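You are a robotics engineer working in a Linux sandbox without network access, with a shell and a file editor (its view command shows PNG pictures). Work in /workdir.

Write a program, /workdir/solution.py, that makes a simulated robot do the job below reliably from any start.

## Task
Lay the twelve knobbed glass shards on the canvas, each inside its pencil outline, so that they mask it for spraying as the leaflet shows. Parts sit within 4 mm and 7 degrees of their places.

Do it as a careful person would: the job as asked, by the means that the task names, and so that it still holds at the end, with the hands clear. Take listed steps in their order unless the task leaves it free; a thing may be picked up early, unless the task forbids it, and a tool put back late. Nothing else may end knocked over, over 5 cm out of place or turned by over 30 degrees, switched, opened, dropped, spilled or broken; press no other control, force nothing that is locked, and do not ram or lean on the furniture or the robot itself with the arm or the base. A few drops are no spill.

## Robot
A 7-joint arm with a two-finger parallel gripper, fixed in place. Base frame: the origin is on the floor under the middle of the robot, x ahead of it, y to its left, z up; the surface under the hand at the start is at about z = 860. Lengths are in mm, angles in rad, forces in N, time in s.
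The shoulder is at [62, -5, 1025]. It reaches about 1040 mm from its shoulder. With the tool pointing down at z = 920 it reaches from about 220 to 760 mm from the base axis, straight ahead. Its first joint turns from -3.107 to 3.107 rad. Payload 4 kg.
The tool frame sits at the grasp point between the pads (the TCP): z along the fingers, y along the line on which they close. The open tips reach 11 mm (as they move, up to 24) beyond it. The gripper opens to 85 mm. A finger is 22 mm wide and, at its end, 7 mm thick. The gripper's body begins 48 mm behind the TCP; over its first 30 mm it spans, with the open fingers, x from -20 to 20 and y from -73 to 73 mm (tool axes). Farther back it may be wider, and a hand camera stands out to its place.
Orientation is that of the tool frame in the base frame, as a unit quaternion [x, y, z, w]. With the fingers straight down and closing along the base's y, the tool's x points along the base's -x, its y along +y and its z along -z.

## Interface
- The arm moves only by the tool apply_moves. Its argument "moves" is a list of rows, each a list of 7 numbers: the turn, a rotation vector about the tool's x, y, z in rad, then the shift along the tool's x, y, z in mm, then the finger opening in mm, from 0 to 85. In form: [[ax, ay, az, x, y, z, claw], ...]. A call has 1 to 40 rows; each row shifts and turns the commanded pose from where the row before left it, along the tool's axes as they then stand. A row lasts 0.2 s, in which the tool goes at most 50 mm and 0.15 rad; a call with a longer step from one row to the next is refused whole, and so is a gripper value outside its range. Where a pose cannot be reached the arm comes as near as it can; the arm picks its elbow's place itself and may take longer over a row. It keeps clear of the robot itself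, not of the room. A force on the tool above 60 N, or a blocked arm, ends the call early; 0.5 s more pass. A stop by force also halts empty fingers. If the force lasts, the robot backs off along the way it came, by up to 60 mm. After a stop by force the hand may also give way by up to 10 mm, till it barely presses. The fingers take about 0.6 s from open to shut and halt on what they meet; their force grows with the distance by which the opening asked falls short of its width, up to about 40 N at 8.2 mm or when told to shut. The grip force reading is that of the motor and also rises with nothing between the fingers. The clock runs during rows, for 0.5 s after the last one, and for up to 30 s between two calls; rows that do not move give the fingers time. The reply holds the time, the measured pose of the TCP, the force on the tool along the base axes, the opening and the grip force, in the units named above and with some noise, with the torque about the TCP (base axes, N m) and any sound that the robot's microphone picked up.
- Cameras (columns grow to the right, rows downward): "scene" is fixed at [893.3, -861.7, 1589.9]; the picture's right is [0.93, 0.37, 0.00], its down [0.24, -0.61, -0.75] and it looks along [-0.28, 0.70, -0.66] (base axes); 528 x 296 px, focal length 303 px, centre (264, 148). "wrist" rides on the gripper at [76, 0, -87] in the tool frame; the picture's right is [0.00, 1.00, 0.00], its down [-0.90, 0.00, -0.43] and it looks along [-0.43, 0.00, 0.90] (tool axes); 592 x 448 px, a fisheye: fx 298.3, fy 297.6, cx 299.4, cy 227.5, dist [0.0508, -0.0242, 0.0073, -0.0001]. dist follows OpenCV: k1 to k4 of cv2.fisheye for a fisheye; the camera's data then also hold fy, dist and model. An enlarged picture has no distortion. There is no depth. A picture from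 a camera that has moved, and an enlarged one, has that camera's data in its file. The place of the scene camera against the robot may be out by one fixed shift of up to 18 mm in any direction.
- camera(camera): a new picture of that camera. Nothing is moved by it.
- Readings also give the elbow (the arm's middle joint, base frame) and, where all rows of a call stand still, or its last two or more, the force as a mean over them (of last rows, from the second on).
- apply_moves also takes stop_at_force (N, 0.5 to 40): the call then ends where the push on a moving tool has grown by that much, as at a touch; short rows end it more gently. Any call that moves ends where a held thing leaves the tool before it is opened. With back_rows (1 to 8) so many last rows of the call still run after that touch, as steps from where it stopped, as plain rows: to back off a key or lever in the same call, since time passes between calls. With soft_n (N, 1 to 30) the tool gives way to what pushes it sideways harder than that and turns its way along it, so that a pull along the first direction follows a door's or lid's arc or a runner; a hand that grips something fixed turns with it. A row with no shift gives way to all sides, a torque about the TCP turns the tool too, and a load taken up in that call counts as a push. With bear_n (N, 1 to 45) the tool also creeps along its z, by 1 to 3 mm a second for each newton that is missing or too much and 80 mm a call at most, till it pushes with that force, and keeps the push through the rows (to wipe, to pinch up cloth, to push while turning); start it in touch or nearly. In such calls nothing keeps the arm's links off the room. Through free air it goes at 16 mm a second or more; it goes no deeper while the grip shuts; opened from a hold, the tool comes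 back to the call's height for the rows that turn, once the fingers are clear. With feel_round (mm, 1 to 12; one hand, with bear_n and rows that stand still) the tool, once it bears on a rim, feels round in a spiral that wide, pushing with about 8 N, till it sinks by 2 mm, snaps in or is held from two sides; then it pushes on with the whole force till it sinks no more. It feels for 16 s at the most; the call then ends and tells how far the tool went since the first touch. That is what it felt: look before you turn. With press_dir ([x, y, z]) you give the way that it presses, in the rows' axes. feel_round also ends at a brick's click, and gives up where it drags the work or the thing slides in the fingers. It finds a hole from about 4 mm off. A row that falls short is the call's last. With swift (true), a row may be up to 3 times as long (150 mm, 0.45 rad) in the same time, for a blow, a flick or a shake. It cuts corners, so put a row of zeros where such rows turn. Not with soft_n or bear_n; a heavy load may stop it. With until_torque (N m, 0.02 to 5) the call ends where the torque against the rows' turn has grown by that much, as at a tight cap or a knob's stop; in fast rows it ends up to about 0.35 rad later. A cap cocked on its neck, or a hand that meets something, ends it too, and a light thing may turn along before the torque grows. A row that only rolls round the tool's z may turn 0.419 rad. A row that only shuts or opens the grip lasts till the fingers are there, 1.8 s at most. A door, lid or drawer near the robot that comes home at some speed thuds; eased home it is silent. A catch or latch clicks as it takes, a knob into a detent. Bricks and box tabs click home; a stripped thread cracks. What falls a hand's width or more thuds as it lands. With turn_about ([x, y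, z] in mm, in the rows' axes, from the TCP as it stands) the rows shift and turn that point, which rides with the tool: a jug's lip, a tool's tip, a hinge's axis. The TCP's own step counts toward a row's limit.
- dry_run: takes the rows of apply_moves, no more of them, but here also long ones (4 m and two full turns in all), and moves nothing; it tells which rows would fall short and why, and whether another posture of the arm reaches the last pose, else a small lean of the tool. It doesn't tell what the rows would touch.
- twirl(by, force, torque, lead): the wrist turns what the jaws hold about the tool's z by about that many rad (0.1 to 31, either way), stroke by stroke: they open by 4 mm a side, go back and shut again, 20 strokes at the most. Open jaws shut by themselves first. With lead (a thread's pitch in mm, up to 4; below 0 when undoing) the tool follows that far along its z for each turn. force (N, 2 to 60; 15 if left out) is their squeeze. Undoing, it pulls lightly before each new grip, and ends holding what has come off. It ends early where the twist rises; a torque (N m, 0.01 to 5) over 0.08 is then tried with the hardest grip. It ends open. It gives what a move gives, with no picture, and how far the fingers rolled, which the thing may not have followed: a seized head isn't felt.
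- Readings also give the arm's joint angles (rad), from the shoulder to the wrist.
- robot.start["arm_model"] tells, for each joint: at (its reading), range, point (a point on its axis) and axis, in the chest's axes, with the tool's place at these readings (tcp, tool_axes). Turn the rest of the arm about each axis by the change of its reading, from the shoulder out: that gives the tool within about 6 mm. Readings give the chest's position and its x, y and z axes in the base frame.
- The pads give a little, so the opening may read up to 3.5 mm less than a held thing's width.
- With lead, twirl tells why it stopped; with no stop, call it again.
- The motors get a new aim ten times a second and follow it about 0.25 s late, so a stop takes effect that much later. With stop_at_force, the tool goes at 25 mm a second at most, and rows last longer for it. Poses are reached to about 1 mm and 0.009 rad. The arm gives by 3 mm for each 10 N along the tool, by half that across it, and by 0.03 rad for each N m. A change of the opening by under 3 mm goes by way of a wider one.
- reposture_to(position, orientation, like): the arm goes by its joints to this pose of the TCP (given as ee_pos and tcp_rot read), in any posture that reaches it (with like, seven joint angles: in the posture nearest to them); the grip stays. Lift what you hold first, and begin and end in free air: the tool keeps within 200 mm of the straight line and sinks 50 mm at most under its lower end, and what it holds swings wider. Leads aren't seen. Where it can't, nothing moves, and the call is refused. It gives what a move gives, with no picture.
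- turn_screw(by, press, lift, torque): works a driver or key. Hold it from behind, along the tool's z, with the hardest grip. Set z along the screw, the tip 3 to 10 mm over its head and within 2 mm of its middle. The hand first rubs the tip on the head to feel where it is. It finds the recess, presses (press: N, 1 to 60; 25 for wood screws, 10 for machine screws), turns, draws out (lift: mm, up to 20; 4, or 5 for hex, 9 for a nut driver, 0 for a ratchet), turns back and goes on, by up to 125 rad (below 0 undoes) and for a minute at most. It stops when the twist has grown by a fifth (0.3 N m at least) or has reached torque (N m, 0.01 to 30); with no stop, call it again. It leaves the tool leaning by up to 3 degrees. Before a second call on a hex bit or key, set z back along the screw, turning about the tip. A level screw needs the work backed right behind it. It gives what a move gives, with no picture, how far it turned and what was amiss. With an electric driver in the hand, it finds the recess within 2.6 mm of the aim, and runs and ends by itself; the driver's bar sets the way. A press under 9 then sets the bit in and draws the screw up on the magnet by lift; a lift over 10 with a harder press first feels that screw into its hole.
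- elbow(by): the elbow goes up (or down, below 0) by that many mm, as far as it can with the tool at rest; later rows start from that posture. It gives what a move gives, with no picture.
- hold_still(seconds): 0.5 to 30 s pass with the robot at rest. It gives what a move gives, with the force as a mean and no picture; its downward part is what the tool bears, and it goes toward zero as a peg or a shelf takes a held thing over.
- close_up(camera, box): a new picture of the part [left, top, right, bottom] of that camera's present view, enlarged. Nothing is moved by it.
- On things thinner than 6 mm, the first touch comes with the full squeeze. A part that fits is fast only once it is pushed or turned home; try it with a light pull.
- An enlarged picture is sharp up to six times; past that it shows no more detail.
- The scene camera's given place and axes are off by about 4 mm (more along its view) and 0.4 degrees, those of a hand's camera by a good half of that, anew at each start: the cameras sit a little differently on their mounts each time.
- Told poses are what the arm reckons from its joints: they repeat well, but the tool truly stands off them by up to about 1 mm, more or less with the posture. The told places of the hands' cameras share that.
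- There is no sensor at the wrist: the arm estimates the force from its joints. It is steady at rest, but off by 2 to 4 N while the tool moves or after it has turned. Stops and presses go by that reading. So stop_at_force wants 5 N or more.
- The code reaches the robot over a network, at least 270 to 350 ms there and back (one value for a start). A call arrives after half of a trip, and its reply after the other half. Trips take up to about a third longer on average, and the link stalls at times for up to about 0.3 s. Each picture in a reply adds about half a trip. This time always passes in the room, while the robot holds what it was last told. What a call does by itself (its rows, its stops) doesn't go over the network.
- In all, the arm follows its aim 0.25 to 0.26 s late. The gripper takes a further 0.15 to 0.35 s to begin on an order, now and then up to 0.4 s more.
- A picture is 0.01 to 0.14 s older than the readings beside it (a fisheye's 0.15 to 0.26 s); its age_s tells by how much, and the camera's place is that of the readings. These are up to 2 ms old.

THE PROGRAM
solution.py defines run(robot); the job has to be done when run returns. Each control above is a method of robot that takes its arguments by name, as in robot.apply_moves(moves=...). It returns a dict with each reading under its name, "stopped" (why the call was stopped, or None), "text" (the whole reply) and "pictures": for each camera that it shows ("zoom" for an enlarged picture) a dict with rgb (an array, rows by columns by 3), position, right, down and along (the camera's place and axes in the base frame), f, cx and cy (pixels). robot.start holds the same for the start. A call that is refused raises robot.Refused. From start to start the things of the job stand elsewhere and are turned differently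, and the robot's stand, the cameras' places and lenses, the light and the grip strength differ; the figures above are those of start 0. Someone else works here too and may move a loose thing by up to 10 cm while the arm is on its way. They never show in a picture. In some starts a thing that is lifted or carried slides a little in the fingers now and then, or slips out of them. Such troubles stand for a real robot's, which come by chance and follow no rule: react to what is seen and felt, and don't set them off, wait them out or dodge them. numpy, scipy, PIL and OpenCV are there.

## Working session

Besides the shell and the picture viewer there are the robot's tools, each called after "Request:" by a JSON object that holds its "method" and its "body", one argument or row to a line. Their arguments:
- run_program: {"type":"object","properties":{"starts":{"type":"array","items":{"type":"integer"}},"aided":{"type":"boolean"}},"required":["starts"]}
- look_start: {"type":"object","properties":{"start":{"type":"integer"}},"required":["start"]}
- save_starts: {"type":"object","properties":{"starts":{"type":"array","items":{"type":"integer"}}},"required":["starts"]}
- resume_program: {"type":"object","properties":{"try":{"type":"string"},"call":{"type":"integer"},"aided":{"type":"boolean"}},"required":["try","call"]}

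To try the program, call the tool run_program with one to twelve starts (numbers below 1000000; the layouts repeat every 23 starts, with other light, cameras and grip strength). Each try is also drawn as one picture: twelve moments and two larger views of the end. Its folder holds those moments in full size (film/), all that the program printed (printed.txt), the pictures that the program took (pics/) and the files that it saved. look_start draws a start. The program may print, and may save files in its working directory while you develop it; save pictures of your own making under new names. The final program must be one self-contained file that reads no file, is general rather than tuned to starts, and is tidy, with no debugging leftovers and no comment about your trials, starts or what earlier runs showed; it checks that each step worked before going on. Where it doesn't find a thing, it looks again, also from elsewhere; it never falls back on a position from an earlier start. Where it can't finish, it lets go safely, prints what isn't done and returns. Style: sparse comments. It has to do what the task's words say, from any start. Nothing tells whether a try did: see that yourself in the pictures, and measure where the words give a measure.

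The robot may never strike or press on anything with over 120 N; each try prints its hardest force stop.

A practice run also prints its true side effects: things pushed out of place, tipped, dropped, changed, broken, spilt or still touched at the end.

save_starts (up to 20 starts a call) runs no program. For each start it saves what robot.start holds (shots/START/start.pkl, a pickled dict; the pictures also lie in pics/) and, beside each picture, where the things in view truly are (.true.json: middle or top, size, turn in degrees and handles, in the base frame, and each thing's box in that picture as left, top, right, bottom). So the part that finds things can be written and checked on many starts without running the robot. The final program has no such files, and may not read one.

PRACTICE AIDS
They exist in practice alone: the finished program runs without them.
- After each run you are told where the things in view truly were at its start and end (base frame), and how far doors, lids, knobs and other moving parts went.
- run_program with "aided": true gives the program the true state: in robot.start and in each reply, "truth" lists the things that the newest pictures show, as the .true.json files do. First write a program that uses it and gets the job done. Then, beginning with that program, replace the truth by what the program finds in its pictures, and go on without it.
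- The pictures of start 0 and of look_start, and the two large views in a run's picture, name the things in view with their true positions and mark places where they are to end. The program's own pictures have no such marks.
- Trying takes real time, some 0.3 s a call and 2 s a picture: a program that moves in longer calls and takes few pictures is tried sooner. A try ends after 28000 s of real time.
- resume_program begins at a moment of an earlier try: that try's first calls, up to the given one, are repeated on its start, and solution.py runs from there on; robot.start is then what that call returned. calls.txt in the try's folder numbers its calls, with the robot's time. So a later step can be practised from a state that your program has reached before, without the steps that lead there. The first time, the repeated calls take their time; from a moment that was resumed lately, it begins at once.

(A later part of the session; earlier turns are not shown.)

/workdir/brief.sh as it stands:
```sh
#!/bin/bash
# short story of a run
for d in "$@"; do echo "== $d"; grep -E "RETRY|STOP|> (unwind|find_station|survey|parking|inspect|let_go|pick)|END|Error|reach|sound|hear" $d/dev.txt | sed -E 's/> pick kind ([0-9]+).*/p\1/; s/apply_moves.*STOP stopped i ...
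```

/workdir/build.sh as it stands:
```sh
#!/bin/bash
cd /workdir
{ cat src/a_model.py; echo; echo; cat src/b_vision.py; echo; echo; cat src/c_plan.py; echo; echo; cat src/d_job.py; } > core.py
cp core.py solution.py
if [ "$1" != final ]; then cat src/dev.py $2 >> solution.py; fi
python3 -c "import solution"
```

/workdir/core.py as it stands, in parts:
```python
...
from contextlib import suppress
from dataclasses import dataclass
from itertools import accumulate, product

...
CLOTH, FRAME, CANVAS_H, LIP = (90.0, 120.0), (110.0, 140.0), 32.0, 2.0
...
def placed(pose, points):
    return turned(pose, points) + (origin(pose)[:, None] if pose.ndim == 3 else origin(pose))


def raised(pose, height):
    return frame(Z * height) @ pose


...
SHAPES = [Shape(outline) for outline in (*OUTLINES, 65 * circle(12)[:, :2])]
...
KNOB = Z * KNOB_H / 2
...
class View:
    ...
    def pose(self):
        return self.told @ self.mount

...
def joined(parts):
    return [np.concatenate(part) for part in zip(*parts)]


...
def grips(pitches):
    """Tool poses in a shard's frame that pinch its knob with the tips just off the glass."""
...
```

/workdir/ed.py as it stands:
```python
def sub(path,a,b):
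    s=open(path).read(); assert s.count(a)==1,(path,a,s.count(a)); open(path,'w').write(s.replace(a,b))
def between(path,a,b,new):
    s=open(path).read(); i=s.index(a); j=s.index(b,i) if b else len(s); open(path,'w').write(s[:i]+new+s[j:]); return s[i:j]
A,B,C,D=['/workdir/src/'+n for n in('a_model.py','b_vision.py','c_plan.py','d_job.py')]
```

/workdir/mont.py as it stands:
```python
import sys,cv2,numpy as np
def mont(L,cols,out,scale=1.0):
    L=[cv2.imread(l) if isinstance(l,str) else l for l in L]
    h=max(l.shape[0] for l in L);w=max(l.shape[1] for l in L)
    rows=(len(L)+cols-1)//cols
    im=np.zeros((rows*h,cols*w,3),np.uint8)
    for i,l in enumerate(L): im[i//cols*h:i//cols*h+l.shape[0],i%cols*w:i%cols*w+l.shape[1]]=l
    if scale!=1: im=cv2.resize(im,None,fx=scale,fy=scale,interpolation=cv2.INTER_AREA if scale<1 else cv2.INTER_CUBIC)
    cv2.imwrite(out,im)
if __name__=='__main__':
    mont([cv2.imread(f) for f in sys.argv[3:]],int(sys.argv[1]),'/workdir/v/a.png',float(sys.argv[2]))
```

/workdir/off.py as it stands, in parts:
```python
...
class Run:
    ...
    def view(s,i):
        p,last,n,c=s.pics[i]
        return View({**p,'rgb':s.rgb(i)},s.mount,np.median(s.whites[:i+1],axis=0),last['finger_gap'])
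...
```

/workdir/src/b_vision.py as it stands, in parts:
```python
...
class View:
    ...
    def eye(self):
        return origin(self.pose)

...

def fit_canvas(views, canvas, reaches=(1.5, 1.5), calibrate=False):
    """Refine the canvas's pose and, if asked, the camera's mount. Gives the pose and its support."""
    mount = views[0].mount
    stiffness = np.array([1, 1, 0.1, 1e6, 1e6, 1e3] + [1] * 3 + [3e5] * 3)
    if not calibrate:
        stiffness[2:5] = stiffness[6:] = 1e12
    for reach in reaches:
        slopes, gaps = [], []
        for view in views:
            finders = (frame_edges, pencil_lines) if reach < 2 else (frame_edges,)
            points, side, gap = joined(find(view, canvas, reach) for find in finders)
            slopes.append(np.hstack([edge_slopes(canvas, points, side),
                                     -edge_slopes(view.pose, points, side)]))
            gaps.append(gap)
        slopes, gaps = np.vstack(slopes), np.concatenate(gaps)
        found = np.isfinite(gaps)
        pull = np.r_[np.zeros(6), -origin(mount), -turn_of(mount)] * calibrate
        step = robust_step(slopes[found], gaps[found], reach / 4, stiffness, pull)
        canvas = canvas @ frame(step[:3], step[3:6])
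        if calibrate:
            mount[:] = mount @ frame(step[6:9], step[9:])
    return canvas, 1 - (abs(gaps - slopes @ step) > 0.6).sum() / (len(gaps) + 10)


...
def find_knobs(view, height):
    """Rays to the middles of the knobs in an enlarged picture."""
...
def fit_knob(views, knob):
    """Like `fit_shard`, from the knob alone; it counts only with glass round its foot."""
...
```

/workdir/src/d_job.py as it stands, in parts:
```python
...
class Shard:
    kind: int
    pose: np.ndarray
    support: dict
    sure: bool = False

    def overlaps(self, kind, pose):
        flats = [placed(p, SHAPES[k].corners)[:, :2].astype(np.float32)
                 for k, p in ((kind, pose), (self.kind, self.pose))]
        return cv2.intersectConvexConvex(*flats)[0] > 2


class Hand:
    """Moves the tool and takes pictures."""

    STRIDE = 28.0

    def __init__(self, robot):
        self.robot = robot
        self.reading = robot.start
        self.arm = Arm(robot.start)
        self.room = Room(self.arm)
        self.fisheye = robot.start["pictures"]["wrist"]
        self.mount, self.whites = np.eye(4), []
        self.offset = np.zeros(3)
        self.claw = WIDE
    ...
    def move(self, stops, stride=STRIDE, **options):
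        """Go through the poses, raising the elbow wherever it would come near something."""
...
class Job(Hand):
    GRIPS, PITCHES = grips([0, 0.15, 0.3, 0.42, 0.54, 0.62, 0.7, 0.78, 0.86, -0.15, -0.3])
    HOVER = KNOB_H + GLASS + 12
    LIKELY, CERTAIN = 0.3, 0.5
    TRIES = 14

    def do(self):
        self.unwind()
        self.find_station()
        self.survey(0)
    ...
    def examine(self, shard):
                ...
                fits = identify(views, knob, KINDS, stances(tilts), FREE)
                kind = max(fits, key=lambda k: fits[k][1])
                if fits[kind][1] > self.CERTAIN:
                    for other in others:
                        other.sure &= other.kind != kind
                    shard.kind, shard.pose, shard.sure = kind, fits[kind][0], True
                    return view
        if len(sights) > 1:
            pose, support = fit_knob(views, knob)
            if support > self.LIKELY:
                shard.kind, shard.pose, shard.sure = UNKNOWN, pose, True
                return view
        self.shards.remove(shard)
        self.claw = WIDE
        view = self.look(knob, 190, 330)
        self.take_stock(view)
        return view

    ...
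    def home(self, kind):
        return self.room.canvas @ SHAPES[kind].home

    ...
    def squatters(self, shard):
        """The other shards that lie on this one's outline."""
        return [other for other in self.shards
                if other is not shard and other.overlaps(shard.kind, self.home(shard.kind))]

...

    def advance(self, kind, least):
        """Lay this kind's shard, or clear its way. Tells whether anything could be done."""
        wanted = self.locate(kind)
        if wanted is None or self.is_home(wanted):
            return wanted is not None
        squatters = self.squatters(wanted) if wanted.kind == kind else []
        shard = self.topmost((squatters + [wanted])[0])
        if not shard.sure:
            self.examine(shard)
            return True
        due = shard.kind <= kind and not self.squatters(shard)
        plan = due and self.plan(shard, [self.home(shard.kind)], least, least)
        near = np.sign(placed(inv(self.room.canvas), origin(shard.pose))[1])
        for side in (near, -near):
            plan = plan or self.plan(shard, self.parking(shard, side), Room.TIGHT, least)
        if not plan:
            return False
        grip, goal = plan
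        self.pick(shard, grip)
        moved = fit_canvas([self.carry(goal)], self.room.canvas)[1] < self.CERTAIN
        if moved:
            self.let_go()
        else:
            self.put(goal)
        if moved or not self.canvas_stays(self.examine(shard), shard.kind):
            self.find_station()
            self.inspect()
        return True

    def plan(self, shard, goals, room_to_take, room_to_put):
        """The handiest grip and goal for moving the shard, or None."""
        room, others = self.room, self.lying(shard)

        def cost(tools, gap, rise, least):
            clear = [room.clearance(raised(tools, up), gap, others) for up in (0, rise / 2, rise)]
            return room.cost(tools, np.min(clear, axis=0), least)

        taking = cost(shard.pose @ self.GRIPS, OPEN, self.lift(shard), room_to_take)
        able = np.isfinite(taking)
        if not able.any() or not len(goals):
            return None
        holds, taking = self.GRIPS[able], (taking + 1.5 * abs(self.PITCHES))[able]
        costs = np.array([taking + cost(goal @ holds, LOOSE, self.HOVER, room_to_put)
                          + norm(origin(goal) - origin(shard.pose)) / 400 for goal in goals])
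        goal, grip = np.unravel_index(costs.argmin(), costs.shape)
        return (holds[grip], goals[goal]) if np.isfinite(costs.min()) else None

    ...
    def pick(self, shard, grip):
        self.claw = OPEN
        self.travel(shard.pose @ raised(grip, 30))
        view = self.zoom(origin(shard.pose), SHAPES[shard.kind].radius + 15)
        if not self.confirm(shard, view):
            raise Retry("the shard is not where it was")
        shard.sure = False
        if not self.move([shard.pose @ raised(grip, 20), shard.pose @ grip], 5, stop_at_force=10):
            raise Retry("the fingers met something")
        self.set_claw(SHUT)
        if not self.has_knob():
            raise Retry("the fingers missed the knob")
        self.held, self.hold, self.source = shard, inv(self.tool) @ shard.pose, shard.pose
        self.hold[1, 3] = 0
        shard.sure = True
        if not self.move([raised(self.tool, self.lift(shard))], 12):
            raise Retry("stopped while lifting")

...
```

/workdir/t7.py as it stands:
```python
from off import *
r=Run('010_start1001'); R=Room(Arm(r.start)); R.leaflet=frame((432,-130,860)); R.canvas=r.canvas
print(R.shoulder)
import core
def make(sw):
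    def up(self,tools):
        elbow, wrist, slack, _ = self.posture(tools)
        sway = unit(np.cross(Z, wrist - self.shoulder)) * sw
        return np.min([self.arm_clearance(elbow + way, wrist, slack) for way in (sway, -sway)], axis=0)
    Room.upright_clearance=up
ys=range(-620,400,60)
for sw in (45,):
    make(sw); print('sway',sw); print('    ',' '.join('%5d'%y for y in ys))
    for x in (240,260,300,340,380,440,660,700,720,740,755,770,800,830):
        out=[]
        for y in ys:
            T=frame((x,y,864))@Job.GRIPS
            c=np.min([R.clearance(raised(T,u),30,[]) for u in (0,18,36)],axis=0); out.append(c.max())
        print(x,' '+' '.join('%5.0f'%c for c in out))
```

```bash
cd /workdir && rm -rf src_v4 && cp -r src src_v4 && python3 - <<'E'
from ed import *
sub(D,"grips([0, 0.15, 0.3, 0.42, 0.54, 0.62, 0.7, 0.78, 0.86, -0.15, -0.3])","grips([-0.3, -0.15, 0, 0.15, 0.3, 0.42, 0.54, 0.62, 0.7, 0.78, 0.86, 1, 1.15])")
E
./build.sh dev; sed -i 's/(240,260,300,340,380,440,660,700,720,740,755,770,800,830)/(700,740,770,800,830)/' t7.py; python3 t7.py; sed -n 1,60p mock.py; sed -n 155,180p mock.py
```

```text
[  60.1    0.1 1024.7]
sway 45
      -620  -560  -500  -440  -380  -320  -260  -200  -140   -80   -20    40   100   160   220   280   340
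700      2    19    30    31    31    31    30    29    30    30    30    31    31    31    31    31    31
740    -14     3    17    24    31    31    31    31    31    31    31    31    31    31    31    31    31
770    -32    -9     2    14    23    28    31    31    31    31    31    31    31    31    31    31    26
800    -47   -25   -10     3    12    17    24    27    31    31    31    31    31    30    27    22    19
830    -50   -41   -24   -11    -2     9    13    18    20    25    25    24    23    21    17    12    18
"""Offline stand-in: kinematics, crude contact, ray-cast pictures."""
import os,sys,pickle,time
os.environ['OMP_NUM_THREADS']='1';os.environ['OPENBLAS_NUM_THREADS']='1'
sys.path.insert(0,'/workdir')
from core import *
import solution
from truth import things
cv2.setNumThreads(1)
ORDER=[11,8,6,10,7,4,3,0,1,5,2,9]
SIZES=[np.ptp(s.corners,axis=0)[[1,0]] for s in SHAPES]
def prism(flat,z0,z1):
    flat=np.array(flat,float)[:,:2]; e=np.roll(flat,-1,0)-flat; n=unit(np.c_[e[:,1],-e[:,0],0*e[:,0]])
    N=np.vstack([n,Z,-Z]); d=np.r_[dot(n[:,:2],flat),z1,-z0]
    return N,d,np.vstack([np.c_[flat,np.full(len(flat),z)] for z in(z0,z1)])
TEX=np.full((2400,1800),255,np.uint8)
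for o in OUTLINES: cv2.polylines(TEX,[((np.array(o)+CLOTH)*10).round().astype(np.int32)],True,90,6)
TEX=cv2.GaussianBlur(TEX,(0,0),1.5)
class Refused(Exception): pass
class Mock:
    Refused=Refused
    def __init__(s,i,slip=0,nudge=0,seed=0):
        s.start=pickle.load(open(f'/workdir/shots/{i%23}/start.pkl','rb')); s.rng=np.random.default_rng(i+seed)
        s.arm=Arm(s.start); s.room=Room(s.arm); s.q=np.array(s.start['joint angles']); s.gap=85.; s.t=0; s.n=s.pics=s.elbows=0
        s.cmd=s.arm.forward(s.q)[0]; s.slip,s.nudge=slip,nudge; s.ev=[]; s.least=(99,0); s.picks=0
        T=things(i%23); y0={8:-30,10:-30,11:-80,17:-80}.get(i%23,-130); s.y0=y0
        s.room.canvas=frame((565,y0,892)); s.room.leaflet=frame((426,y0,860)); s.room.cans=[np.array(c,float) for c in((653,y0+508,812),(480,y0+715,860),(600,y0+630,860))]
        s.shards={}
        for t in T:
            if t['name']=='knobbed shard':
                k=int(np.argmin([norm(z-t['size'][:2]) for z in SIZES])); c=SHAPES[k].corners
                s.shards[k]=s.rest(k,frame(t['centre'],Z*np.radians(t['yaw']-90))@frame(-(c.max(0)+c.min(0))/2),False)
        for k in KINDS:
            while k not in s.shards:
                p=frame((s.rng.uniform(470,660),y0+s.rng.choice([-1,1])*s.rng.uniform(220,400),870),Z*s.rng.uniform(0,7))
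                if s.free(k,p): s.shards[k]=s.rest(k,p,False); s.ev.append('made%d'%k)
        s.held=None; s.mount=frame(s.rng.normal(0,1.5,3),s.rng.normal(0,.003,3)); s.bias=np.append(unit(s.rng.normal(size=2)),0)
    def free(s,k,p):
        c=placed(p,SHAPES[k].points*1.1)
        if (abs(placed(inv(s.room.canvas),c)[:,:2])<FRAME).all(1).any() or s.room.to_tall(c).min()<5: return False
        return not any(Shard(j,q,{}).overlaps(k,p) for j,q in s.shards.items() if j!=k)
    def height(s,P,but=None,others=True):
        h=np.full(len(P),860.)
        for sd in(-1,1): h[(abs(P[:,:2]-(560,s.y0+305*sd))<(125,140)).all(1)]=866
        L=abs(placed(inv(s.room.canvas),P)[:,:2]); h[(L<FRAME).all(1)]=894; h[(L<CLOTH).all(1)]=892
        for k,p in s.shards.items():
            if k!=but and others and norm(origin(p)-P.mean(0))<200:
                z=p[2,3]-((P[:,:2]-p[:2,3])@p[:2,2])/p[2,2]; L=placed(inv(p),np.c_[P[:,:2],z]); N,d,_=prism(SHAPES[k].corners,-9,9)
                h=np.where((L@N.T<d).all(1),np.maximum(h,z+20*(norm(L[:,:2],axis=1)<8)),h)
        return h
    def under(s,k): return np.vstack([SHAPES[k].corners]+[SHAPES[k].points[::2]*f for f in(1,.8,.6,.4,.2)])-4*Z
    def rest(s,k,p,others=True):
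        from scipy.optimize import linprog
        p=frame(origin(p),Z*yaw_of(p)); P=placed(p,s.under(k)); h=s.height(P,k,others); D=P[:,:2]-p[:2,3]
        a,b,c=linprog([0,0,1],-np.c_[D,np.ones(len(D))],-h,bounds=[(-.7,.7),(-.7,.7),(0,None)]).x
        n=unit(np.array([-a,-b,1])); return frame((*p[:2,3],c+4),unit(np.cross(Z,n))*np.arccos(n[2]))@frame(turn=Z*yaw_of(p))
    @property
    def tool(s): return s.arm.forward(s.q)[0]
    def reply(s,stopped=None):
        T,j,_=s.arm.forward(s.q); s.n+=1; s.t+=.9
        if s.n>2500: raise SystemExit('too many calls')
def trial(i,slip=0,nudge=0,prep=None):
    os.chdir('/workdir'); m=Mock(i,slip,nudge); d=f'/workdir/mk/{i}'; os.makedirs(d,exist_ok=True); os.chdir(d); t=time.time()
    if prep: prep(m)
    import io,contextlib,importlib
    importlib.reload(solution); buf=io.StringIO()
    with contextlib.redirect_stdout(buf): solution.run(m)
    e=[apart(p,m.room.canvas@SHAPES[k].home) for k,p in sorted(m.shards.items())]; e=np.array(e); bad=[k for k in KINDS if e[k,0]>3 or e[k,1]>.08]
    print(i,'OK' if not bad else 'BAD%s'%bad,'err %.1f'%e[:,0].max(),'calls',m.n,'pics',m.pics,'picks',m.picks,'elb',m.elbows,'least',m.least,' '.join(m.ev)[:300],'%.0fs'%(time.time()-t),'|',buf.getvalue().replace('Trying again: ','').replace('All twelve shards lie inside their outlines.','').replace('the shard slipped out of the fingers','slip').replace('\n',' ')[:400],flush=True)
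if __name__=='__main__':
    for i in sys.argv[3:]: trial(int(i),float(sys.argv[1]),float(sys.argv[2]))
```

```bash
cd /workdir && cp src_v4/d_job.py src/d_job.py && ./build.sh dev; grep -H "fit_knob" runs/01[78]*/dev.txt | cut -c1-160; echo ---; grep -HE "identify pics \[[0-9]+\] \[\([0-9]+, 0\.[0-3]" runs/018*/dev.txt | cut -c9-130
```

```text
---
_start199/dev.txt:[237] identify pics [89] [(9, 0.07, '[565.5  -1.4 896. ] tilt 0.3 yaw 44.1'), (2, 0.05, '')] 0.1s
_start199/dev.txt:[237] identify pics [89] [(6, 0.02, '[503.1   1.9 896. ] tilt 0.1 yaw -9.3'), (1, 0.01, '')] 0.1s
```

```bash
cd /workdir && cat > t19.py <<'E'
from off import *
for n in ('018_start199','018_start183','018_start195','017_start144'):
    r=Run(n); best=[]
    ids=[f[1][0] for f in r.fits if f[0]=='fit_canvas'][-6:]
    homes=np.array([placed(r.canvas@s.home,KNOB) for s in SHAPES[:12]])
    for i in ids:
        v=r.view(i)
        for ray in find_knobs(v,906):
            p=v.eye+ray*(906-v.eye[2])/ray[2]; l=placed(inv(r.canvas),p)
            if norm(homes-p,axis=1).min()>25 and (abs(l[:2])>np.subtract(CLOTH,12)).any(): best.append(round(float(fit_knob([v],p)[1]),2))
    print(n,best)
E
python3 t19.py; sed -n '172p;329p' src/b_vision.py
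```

```text
018_start199 [0.0, 0.0, 0.31, 0.0, 0.0, 0.0, 0.0, 0.0, 0.0, 0.0, 0.0]
018_start183 [0.0, 0.0, 0.0, 0.0, 0.0, 0.0]
018_start195 [0.0, 0.0, 0.0, 0.0, 0.0, 0.0, 0.0, 0.0, 0.0]
017_start144 [0.0, 0.0, 0.0, 0.0, 0.0]
    """Refine the canvas's pose and, if asked, the camera's mount. Gives the pose and its support."""
    points, along, normals = joined([(caps, np.cross(Z, ring), ring), (walls, 0 * walls + Z, flank)])
```

```bash
cd /workdir && grep -h "fit_knob" runs/011*/dev.txt | cut -c1-120; python3 - <<'E'
from ed import *
sub(D,"""            pose, support = fit_knob(views, knob)
            if support > self.LIKELY:""","""            pose, support = fit_knob(views, knob)
            if support > self.CERTAIN:""")
sub(B,"Gives the pose and its support.\"\"\"\n    mount =","Gives pose and support.\"\"\"\n    mount =")
sub(B,"    points, along, normals = joined([(caps, np.cross(Z, ring), ring), (walls, 0 * walls + Z, flank)])","    points, along, normals = joined([(caps, np.cross(Z, ring), ring),\n                                     (walls, np.tile(Z, (len(walls), 1)), flank)])")
E
./build.sh dev; (python3 mock.py 0.012 0.08 0 3 6 9 > m1.txt &  python3 mock.py 0.012 0.08 12 15 18 21 > m2.txt; wait); cut -c1-260 m1.txt m2.txt
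```

```text
[297] fit_knob pics [109, 110, 111, 112] [574.2 -94.4 897.2] tilt 1.3 yaw 4.1 s=0.70 0.2s
[285] fit_knob pics [103, 104, 105, 106] [572.5 -94.4 896.7] tilt 0.5 yaw 16.9 s=0.73 0.2s
[293] fit_knob pics [105, 106, 107, 108] [574.1 -95.1 896.8] tilt 1.1 yaw 6.8 s=0.72 0.2s
[319] fit_knob pics [116, 117, 118, 119] [574.3   4.8 897.1] tilt 1.8 yaw 28.1 s=0.68 0.2s
[320] fit_knob pics [115, 116, 117, 118] [573.7 -94.3 896.4] tilt 0.6 yaw -0.2 s=0.70 0.2s
[329] fit_knob pics [118, 119, 120, 121] [572.3 -94.3 896.6] tilt 0.8 yaw 6.2 s=0.62 0.2s
0 OK err 1.5 calls 360 pics 139 picks 13 elb 3 least (22, 135) moved9@3 moved4@9 moved2@21 moved4@139 moved11@186 moved10@196 slide@299 moved11@326 moved11@332 62s | the shard is not where it was.  
3 OK err 1.8 calls 399 pics 153 picks 15 elb 4 least (13, 175) moved2@17 moved0@42 moved2@88 moved5@119 moved3@121 moved3@132 moved4@165 slip7(0)@243 slide@255 touch@259 moved9@291 slide@368 66s | the shard is not where it was. the shard is not where it was. s
6 OK err 2.0 calls 642 pics 245 picks 23 elb 4 least (25, 107) moved2@7 moved1@24 moved3@109 slide@150 moved6@189 moved8@227 slip10(26)@342 moved11@470 moved11@478 slip11(19)@493 touch@504 touch@520 touch@536 touch@552 moved11@564 119s | the shard is not where
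9 OK err 1.4 calls 322 pics 119 picks 14 elb 3 least (26, 48) moved1@13 slip8(16)@230 81s | slip.  
12 OK err 1.4 calls 350 pics 131 picks 15 elb 2 least (24, 134) moved2@81 slide@153 touch@157 slip8(0)@255 66s | slip.  
15 OK err 1.4 calls 401 pics 153 picks 15 elb 4 least (21, 171) moved1@24 slip0(2)@49 moved1@79 moved3@138 moved4@171 moved4@180 slide@343 slide@365 touch@369 65s | slip. the shard is not where it was. the shard is not where it was.  
18 OK err 1.6 calls 339 pics 131 picks 13 elb 3 least (20, 154) moved11@9 moved1@59 moved1@67 moved1@69 moved4@139 moved10@254 56s | the shard is not where it was.  
21 OK err 2.0 calls 374 pics 137 picks 16 elb 5 least (21, 145) moved4@9 moved2@17 moved2@21 slide@49 touch@53 moved2@64 slip1(7)@72 slip1(0)@88 moved3@133 slip4(8)@167 slide@247 touch@251 moved7@260 84s | slip. slip. slip. the shard is not where it was.  
```

```bash
cd /workdir && ./brief.sh mk/6 | sed -E 's/ tilt [0-9.]+ yaw [-0-9.]+//g' | cut -c1-1500; awk '{n=substr($1,2)+0} n>=490&&n<=545' mk/6/dev.txt | grep -v apply_moves | cut -c1-140
```

```text
== mk/6
[0]unwind [2]find_station [25]survey 0 [43]p0 [62]p1 [81]p2 [106]p3 [110]RETRY pick the shard is not where it was [110]RETRY advance the shard is not where it was [110]let_go [121]p3 [136]inspect [144]p4 [163]p5 [188]p6 [192]RETRY pick the shard is not where it was [192]RETRY advance the shard is not where it was [192]let_go [203]p6 [220]inspect [228]parking kind 7 [ 713.6 -460.2  866.2] [230]p7 [247]p7 [270]p7 [292]p8 [317]p9 [336]p10 [342]apply_moves 20 t 550.2 [565.9, -286.3, 960.7] F [0, 0, 0] gap 6 arm 89 dz 0 j [-0.52, 0.6, -0.01, 1.3, 0.01, 1.08, -0.09] STOP left  [342]RETRY advance the shard slipped out of the fingers [342]let_go [348]parking kind 0 [ 505.2 -207.4  896.2] [350]p0 [368]inspect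 [374]parking kind 6 [ 584.8 -223.1  896.2] [376]p6 [393]parking kind 10 [ 555.3 -283.9  890.5] [395]p10 [412]p0 [432]p6 [452]p10 [487]p11 [493]apply_moves 11 t 779.1 [614.3, -275.6, 959.6] F [0, 0, 0] gap 6 arm 63 dz -0 j [-0.39, 0.7, 0.16, 1.14, -0.13, 1.17, 0.17] STOP left  [493]RETRY advance the shard slipped out of the fingers [493]let_go [499]parking kind 6 [ 584.3 -221.7  896.2] [501]p6 [504]apply_moves 9 t 797.0 [585.1, -223.2, 929.2] F [0, 0, 0] gap 30.0 arm 57 dz -1 j [-0.31, 0.71, 0.19, 1.21, -0.14, 1.23, 0.33] STOP force  [504]RETRY pick the fingers met something [504]RETRY advance the fingers met something [504]let_go [509]inspect [515]parking kind 6 [ 584.4 -221.7  895.9] [517]p6 [520]apply_moves 7 t 820.1 [584.9, -222.8, 932.8] F [0, 0, 0] gap 30.0 arm 57 dz -1 j [-
least arm: 27
[493] RETRY advance the shard slipped out of the fingers
[493] > let_go
[495] > advance 11
[495] > examine kind 11 [ 616.9 -275.6  869.2] tilt 0.3 yaw -11.5
[499] identify pics [184, 185] [(11, 0.79, '[ 606.1 -275.7  895.7] tilt 18.7 yaw -8.7'), (1, 0.42, '')] 0.4s
[499] > parking kind 6 [ 584.3 -221.7  896.2] tilt 0.0 yaw 0.5
[501] > plan kind 6 [ 584.3 -221.7  896.2] tilt 0.0 yaw 0.5
[501] plan -> pitch 0.00 goal [ 546.2 -349.1  870.2] tilt 0.0 yaw -30.0
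[501] > pick kind 6 [ 584.3 -221.7  896.2] tilt 0.0 yaw 0.5
[503] fit_shard pics [187] kind 6 [ 585.5 -222.1  896.2] tilt 0.0 yaw 0.5 s=0.57 moved 1.2 0.0s
[504] RETRY pick the fingers met something
[504] RETRY advance the fingers met something
[504] > let_go
[505] > advance 6
[505] > examine kind 6 [ 585.5 -222.1  896.2] tilt 0.0 yaw 0.5
[509] identify pics [188, 189] [(6, 0.62, '[ 584.4 -221.7  895.9] tilt 0.0 yaw 0.5'), (3, 0.3, '')] 0.5s
[509] > inspect
[511] fit_canvas pics [190] [ 565.4 -129.2  892.2] tilt 0.0 yaw 0.1 s=1.00 mount [ 1.6  1.7 -4.3] [-0.8  3.5  0.9] 0.0s
[511] fit_shard pics [190] kind 4 [ 567.6 -175.   896.2] tilt 0.1 yaw 0.0 s=0.61 moved 0.0 0.0s
[511] fit_shard pics [190] kind 0 [ 504.7 -207.9  896.2] tilt 0.0 yaw 0.1 s=0.63 moved 0.2 0.0s
[511] fit_shard pics [190] kind 2 [ 536.8 -166.5  896.2] tilt 0.0 yaw 0.1 s=0.91 moved 0.0 0.0s
[511] fit_shard pics [190] kind 6 [ 584.4 -221.7  895.9] tilt 0.0 yaw 0.6 s=0.63 moved 0.1 0.0s
[513] fit_canvas pics [191] [ 565.6 -129.1  892.2] tilt 0.0 yaw 0.2 s=1.00 mount [ 1.6  1.7 -4.3] [-0.8  3.5  0.9] 0.0s
[513] fit_shard pics [191] kind 10 [633.8 -85.4 896.2] tilt 0.1 yaw 0.2 s=0.93 moved 0.4 0.0s
[513] fit_shard pics [191] kind 7 [572.4 -92.8 896.2] tilt 0.0 yaw -0.1 s=0.91 moved 0.1 0.0s
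[513] fit_shard pics [191] kind 1 [ 504.  -127.8  896.2] tilt 0.0 yaw -0.0 s=0.93 moved 0.2 0.0s
[513] fit_shard pics [191] kind 5 [540.9 -99.2 896.2] tilt 0.0 yaw 0.3 s=0.93 moved 0.0 0.0s
[513] fit_shard pics [191] kind 9 [ 594.1 -117.2  896.2] tilt 0.0 yaw 0.1 s=0.67 moved 0.4 0.0s
[513] fit_shard pics [191] kind 3 [515.4 -45.7 896.1] tilt 0.0 yaw 0.1 s=0.89 moved 0.1 0.0s
[513] fit_shard pics [191] kind 8 [595.4 -38.8 896.1] tilt 0.1 yaw -0.1 s=0.87 moved 0.1 0.0s
[513] > advance 11
[513] > examine kind 11 [ 606.1 -275.7  895.7] tilt 18.7 yaw -8.7
[515] fit_shard pics [192] kind 11 [ 606.1 -275.7  895.7] tilt 18.7 yaw -8.6 s=0.80 moved 0.0 0.0s
[515] > parking kind 6 [ 584.4 -221.7  895.9] tilt 0.0 yaw 0.5
[517] > plan kind 6 [ 584.4 -221.7  895.9] tilt 0.0 yaw 0.5
[517] plan -> pitch 0.00 goal [ 536.2 -339.1  870.2] tilt 0.0 yaw -30.0
[517] > pick kind 6 [ 584.4 -221.7  895.9] tilt 0.0 yaw 0.5
[519] fit_shard pics [194] kind 6 [ 585.5 -222.1  895.9] tilt 0.0 yaw 0.5 s=0.56 moved 1.1 0.0s
[520] RETRY pick the fingers met something
[520] RETRY advance the fingers met something
[520] > let_go
[521] > advance 6
[521] > examine kind 6 [ 585.5 -222.1  895.9] tilt 0.0 yaw 0.5
[525] identify pics [195, 196] [(6, 0.61, '[ 584.4 -221.7  895.8] tilt 0.1 yaw 0.4'), (3, 0.29, '')] 0.4s
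[525] > inspect
[527] fit_canvas pics [197] [ 565.3 -129.2  892.2] tilt 0.0 yaw 0.1 s=1.00 mount [ 1.6  1.7 -4.3] [-0.8  3.5  0.9] 0.0s
[527] fit_shard pics [197] kind 4 [ 567.5 -175.1  896.2] tilt 0.1 yaw -0.1 s=0.59 moved 0.2 0.0s
[527] fit_shard pics [197] kind 0 [ 504.8 -208.   896.2] tilt 0.0 yaw 0.1 s=0.63 moved 0.2 0.0s
[527] fit_shard pics [197] kind 2 [ 536.8 -166.5  896.2] tilt 0.0 yaw 0.1 s=0.93 moved 0.0 0.0s
[527] fit_shard pics [197] kind 6 [ 584.4 -221.7  895.9] tilt 0.1 yaw 0.6 s=0.63 moved 0.1 0.0s
[529] fit_canvas pics [198] [ 565.6 -129.1  892.2] tilt 0.0 yaw 0.2 s=1.00 mount [ 1.6  1.7 -4.3] [-0.8  3.5  0.9] 0.0s
[529] fit_shard pics [198] kind 10 [633.8 -85.4 896.2] tilt 0.1 yaw 0.2 s=0.93 moved 0.4 0.0s
[529] fit_shard pics [198] kind 7 [572.5 -92.8 896.2] tilt 0.0 yaw -0.1 s=0.91 moved 0.1 0.0s
[529] fit_shard pics [198] kind 1 [ 504.  -127.8  896.2] tilt 0.0 yaw -0.0 s=0.93 moved 0.3 0.0s
[529] fit_shard pics [198] kind 5 [540.9 -99.1 896.2] tilt 0.0 yaw 0.3 s=0.93 moved 0.1 0.0s
[529] fit_shard pics [198] kind 9 [ 594.1 -117.2  896.2] tilt 0.0 yaw 0.1 s=0.66 moved 0.4 0.0s
[529] fit_shard pics [198] kind 3 [515.4 -45.7 896.1] tilt 0.0 yaw 0.1 s=0.90 moved 0.1 0.0s
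[529] fit_shard pics [198] kind 8 [595.4 -38.8 896.1] tilt 0.0 yaw -0.1 s=0.90 moved 0.2 0.0s
[529] > advance 11
[529] > examine kind 11 [ 606.1 -275.7  895.7] tilt 18.7 yaw -8.6
[531] fit_shard pics [199] kind 11 [ 606.  -275.7  895.7] tilt 18.7 yaw -8.6 s=0.81 moved 0.1 0.0s
[531] > parking kind 6 [ 584.4 -221.7  895.8] tilt 0.1 yaw 0.4
[533] > plan kind 6 [ 584.4 -221.7  895.8] tilt 0.1 yaw 0.4
[533] plan -> pitch 0.00 goal [ 516.2 -339.1  870.2] tilt 0.0 yaw 0.0
[533] > pick kind 6 [ 584.4 -221.7  895.8] tilt 0.1 yaw 0.4
[535] fit_shard pics [201] kind 6 [ 585.2 -222.4  895.8] tilt 0.1 yaw 0.5 s=0.42 moved 1.1 0.0s
[536] RETRY pick the fingers met something
[536] RETRY advance the fingers met something
[536] > let_go
[537] > advance 6
[537] > examine kind 6 [ 585.2 -222.4  895.8] tilt 0.1 yaw 0.5
[541] identify pics [202, 203] [(6, 0.56, '[ 584.4 -221.7  895.9] tilt 0.1 yaw 0.5'), (3, 0.27, '')] 0.4s
[541] > inspect
[543] fit_canvas pics [204] [ 565.4 -129.2  892.2] tilt 0.0 yaw 0.1 s=1.00 mount [ 1.6  1.7 -4.3] [-0.8  3.5  0.9] 0.0s
[543] fit_shard pics [204] kind 4 [ 567.6 -175.1  896.2] tilt 0.1 yaw -0.0 s=0.59 moved 0.1 0.0s
[543] fit_shard pics [204] kind 0 [ 504.9 -207.9  896.2] tilt 0.0 yaw -0.0 s=0.66 moved 0.2 0.0s
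[543] fit_shard pics [204] kind 2 [ 536.8 -166.6  896.2] tilt 0.0 yaw 0.2 s=0.92 moved 0.1 0.0s
[543] fit_shard pics [204] kind 6 [ 584.4 -221.7  895.9] tilt 0.1 yaw 0.6 s=0.62 moved 0.1 0.0s
[545] fit_canvas pics [205] [ 565.6 -129.1  892.2] tilt 0.0 yaw 0.2 s=1.00 mount [ 1.6  1.7 -4.3] [-0.8  3.5  0.9] 0.0s
[545] fit_shard pics [205] kind 10 [633.8 -85.4 896.2] tilt 0.0 yaw 0.2 s=0.93 moved 0.4 0.0s
[545] fit_shard pics [205] kind 7 [572.4 -92.8 896.2] tilt 0.0 yaw -0.1 s=0.91 moved 0.1 0.0s
[545] fit_shard pics [205] kind 1 [ 503.9 -127.7  896.2] tilt 0.0 yaw -0.0 s=0.93 moved 0.2 0.0s
[545] fit_shard pics [205] kind 5 [540.8 -99.1 896.2] tilt 0.0 yaw 0.3 s=0.93 moved 0.0 0.0s
[545] fit_shard pics [205] kind 9 [ 594.1 -117.2  896.2] tilt 0.1 yaw -0.0 s=0.67 moved 0.4 0.0s
[545] fit_shard pics [205] kind 3 [515.3 -45.7 896.1] tilt 0.0 yaw 0.1 s=0.90 moved 0.1 0.0s
[545] fit_shard pics [205] kind 8 [595.4 -38.7 896.1] tilt 0.0 yaw -0.1 s=0.88 moved 0.2 0.0s
[545] > advance 11
[545] > examine kind 11 [ 606.  -275.7  895.7] tilt 18.7 yaw -8.6
```

```bash
cd /workdir && cat > e1.py <<'E'
from ed import *
sub(A,"from dataclasses import dataclass\n","from dataclasses import dataclass\n")
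between(D,"    sure: bool = False\n","class Hand:",'''    sure: bool = False
    failed_grips: tuple = ()

    def overlap(self, kind, pose):
        """Seen from above, the middle of what it shares with a shard at that pose, or None."""
        flats = [placed(p, SHAPES[k].corners)[:, :2].astype(np.float32)
                 for k, p in ((kind, pose), (self.kind, self.pose))]
        area, shared = cv2.intersectConvexConvex(*flats)
        return shared.reshape(-1, 2).mean(0) if area > 2 else None

    def height_at(self, spot):
        return self.pose[2, 3] - (spot - self.pose[:2, 3]) @ self.pose[:2, 2] / self.pose[2, 2]

    def may_cover(self, other):
        spot = self.overlap(other.kind, other.pose)
        if spot is None:
            return False
        return not self.sure or self.height_at(spot) > other.height_at(spot) + 1


''')
between(D,"        return [other for other in self.shards\n                if other is not shard and other.overlaps","    def advance(",'''        return [other for other in self.shards if other is not shard
                and other.overlap(shard.kind, self.home(shard.kind)) is not None]

    def topmost(self, shard, *below):
        """The shard itself, or the one that has to come off it first."""
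        covers = [other for other in self.shards
                  if other not in (shard, *below) and other.may_cover(shard)]
        return self.topmost(covers[0], shard, *below) if covers and shard.sure else shard

''')
sub(D,"""        able = np.isfinite(taking)
""","""        for failed in shard.failed_grips:
            taking += 2 * (self.GRIPS[:, :3, 1] @ failed[:3, 1]) ** 4
        able = np.isfinite(taking)
""")
sub(D,"""        shard.sure = False
        if not self.move([shard.pose @ raised(grip, 20)""","""        shard.sure, shard.failed_grips = False, (*shard.failed_grips, grip)
        if not self.move([shard.pose @ raised(grip, 20)""")
sub(D,"""        self.hold[1, 3] = 0
        shard.sure = True
""","""        self.hold[1, 3] = 0
        shard.sure, shard.failed_grips = True, ()
""")
sub('/workdir/mock.py',"Shard(j,q,{}).overlaps(k,p) for","Shard(j,q,{}).overlap(k,p) is not None for")
E
python3 e1.py; grep -n "overlaps" src/*.py mock.py; ./build.sh dev; (python3 mock.py 0.03 0.08 6 1 4 7 10 13 16 19 22 25 28 31 > m1.txt 2>&1 &  python3 mock.py 0.03 0.08 2 5 8 11 14 17 20 23 26 29 32 35 > m2.txt 2>&1; wait); cut -c1-200 m1.txt m2.txt
```

```text
Still running in the background as job /tmp/bash_jobs.1000/11601783c669 (pid 6704).
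```

```bash
cd /workdir && cat /tmp/bash_jobs.1000/11601783c669/stderr; sed -E 's/ moved[0-9]+@[0-9]+//g; s/the shard is not where it was. //g; s/slip\. //g' m1.txt m2.txt | cut -c1-330
```

```text
6 OK err 2.1 calls 519 pics 185 picks 24 elb 3 least (24, 125) slide@68 slide@90 slide@90 touch@97 slide@131 touch@136 touch@140 touch@144 fall4@147 slide@159 slip6(2)@265 slide@325 slide@361 slip8(27)@361 slip9(38)@399 slip9(36)@416 slide@470 slip10(34)@471 99s |  
1 OK err 1.2 calls 407 pics 154 picks 16 elb 4 least (23, 155) slide@174 slide@174 slip7(0)@215 slip9(0)@329 slip9(0)@340 slide@375 73s |  
4 OK err 1.4 calls 536 pics 197 picks 24 elb 3 least (17, 44) slip1(0)@83 slide@95 touch@97 touch@100 fall7@103 slide@229 slip6(0)@229 slip7(36)@286 slide@329 touch@333 slip7(0)@367 slip8(0)@401 slip8(22)@413 slip10(0)@488 slide@523 126s |  
7 OK err 1.2 calls 343 pics 129 picks 13 elb 4 least (21, 258) slide@138 slide@182 touch@186 slide@242 slide@323 96s |  
10 OK err 1.6 calls 500 pics 185 picks 21 elb 4 least (18, 175) slide@66 slide@66 touch@70 slip3(0)@137 slide@149 slide@149 slide@178 touch@182 slip5(3)@198 slip7(0)@262 slip8(0)@298 slip9(40)@333 slip9(37)@378 slide@484 touch@488 133s |  
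13 OK err 2.1 calls 388 pics 146 picks 16 elb 1 least (15, 46) slide@49 slip0(17)@49 slip1(21)@101 slip2(9)@148 slip10(30)@328 85s |  
16 OK err 1.2 calls 367 pics 134 picks 16 elb 6 least (19, 137) slip0(0)@52 slip2(0)@105 slide@161 slip5(0)@180 slide@351 89s |  
19 OK err 1.2 calls 503 pics 179 picks 23 elb 7 least (22, 150) slip2(5)@90 slip4(8)@155 slip4(0)@166 slip5(0)@201 slip5(0)@212 slide@224 touch@228 slip7(0)@272 slide@320 touch@324 slip9(8)@388 slip11(27)@456 slip11(26)@469 105s |  
22 OK err 2.0 calls 447 pics 165 picks 18 elb 4 least (26, 78) slip1(8)@80 slide@92 touch@96 fall4@99 slide@138 slip2(6)@138 slide@221 touch@226 slide@308 touch@313 slip9(0)@339 slip10(0)@374 touch@437 101s |  
25 OK err 1.3 calls 443 pics 165 picks 19 elb 1 least (21, 142) slip0(7)@49 slide@61 slip0(0)@61 slip4(0)@186 slide@198 slide@198 fall7@204 slide@245 slip7(9)@288 slide@302 slip7(7)@323 slide@335 slide@408 84s |  
28 OK err 0.9 calls 466 pics 171 picks 20 elb 3 least (10, 183) slide@62 touch@66 slip2(17)@107 slip3(0)@145 slide@316 slip9(0)@334 slip9(0)@358 slip10(27)@396 slip11(27)@431 slide@442 slide@443 87s |  
31 OK err 1.5 calls 361 pics 130 picks 16 elb 4 least (21, 78) slide@159 touch@163 slip8(0)@219 slip10(29)@283 slip10(7)@295 slip10(0)@307 87s |  
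2 OK err 1.0 calls 424 pics 159 picks 17 elb 4 least (13, 172) slip0(5)@65 slip4(0)@162 slide@174 slide@197 slide@197 touch@201 slide@271 touch@275 slide@291 slip8(0)@310 slip11(21)@392 89s |  
5 OK err 2.0 calls 439 pics 165 picks 18 elb 2 least (16, 148) slide@150 slide@153 touch@157 slip6(35)@212 slip7(0)@266 slip7(0)@278 slide@349 touch@353 slip10(25)@391 84s |  
8 OK err 1.7 calls 381 pics 140 picks 16 elb 3 least (17, 90) slide@92 touch@98 touch@102 touch@106 slide@217 touch@222 fall4@225 slip8(0)@280 slip8(31)@292 slide@327 94s |  
11 OK err 1.4 calls 372 pics 138 picks 16 elb 2 least (22, 275) slip5(0)@147 slip5(5)@159 slide@195 touch@200 slide@217 slide@331 102s |  
14 OK err 1.3 calls 472 pics 172 picks 21 elb 4 least (19, 315) slide@52 slip1(21)@71 slip2(0)@106 slip3(0)@146 slip3(2)@158 slide@170 slip4(0)@192 slip6(23)@252 slip7(0)@318 slide@362 slip9(0)@381 slip9(0)@404 105s |  
17 OK err 1.5 calls 379 pics 141 picks 16 elb 5 least (21, 80) slide@47 slip3(22)@125 slide@275 slip9(0)@300 slide@366 96s |  
20 OK err 1.3 calls 398 pics 143 picks 18 elb 5 least (23, 267) slip0(0)@49 slide@135 slip3(3)@135 slip5(5)@192 slip7(0)@247 slip8(0)@286 slide@321 slide@360 82s |  
23 OK err 1.1 calls 368 pics 135 picks 16 elb 3 least (24, 112) slip0(0)@47 slide@58 slip0(0)@59 slide@115 slide@115 touch@119 slip3(0)@137 slide@171 touch@176 slip10(0)@318 slide@354 touch@358 78s |  
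26 OK err 1.8 calls 446 pics 168 picks 19 elb 1 least (26, 158) slip2(0)@87 slide@125 slip3(0)@125 slide@159 touch@164 slip7(0)@251 slide@263 slide@263 slide@263 touch@267 slide@333 slip10(0)@372 slip11(0)@417 110s |  
29 OK err 1.3 calls 429 pics 153 picks 20 elb 4 least (23, 87) slide@194 touch@200 slip7(0)@213 slip9(0)@272 slip9(0)@284 slip9(0)@296 slip9(29)@308 slide@349 slip9(35)@349 105s |  
32 OK err 1.2 calls 510 pics 189 picks 21 elb 2 least (27, 364) slip0(21)@62 slip0(2)@74 slip3(0)@153 slip3(0)@164 slide@302 slide@302 touch@306 slip9(36)@351 slide@394 slip9(39)@395 slide@436 touch@440 118s |  
35 OK err 1.7 calls 496 pics 184 picks 22 elb 2 least (22, 153) slip0(0)@49 slide@103 slip4(8)@141 slide@153 slip4(0)@173 slip5(30)@208 slip6(4)@244 slip7(8)@306 slide@367 slide@410 slide@410 slide@482 115s |  
```

```bash
cd /workdir && rm -rf src_v5 && cp -r src src_v5 && ./build.sh final && wc -l solution.py && md5sum solution.py && awk 'length>100' solution.py; grep -nE "open\(|pickle|truth|print\(|#" solution.py
```

```text
1387 solution.py
4da929b1d74e970760365ec3b53383a2  solution.py
11:# The leaflet's pattern in mm from the canvas's middle, two shards to a step, in its order.
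158:# A disc stands for an unknown shard, of which only the knob can be made out.
190:        # Wood turns pale and yellow where the red channel saturates.
1025:                print(f"Trying again: {trouble}.")
1381:        print(f"Stopping: {trouble}.")
1385:        print("Not laid (numbered in the leaflet's order):", [kind + 1 for kind in missing])
1387:        print("All twelve shards lie inside their outlines.")
```

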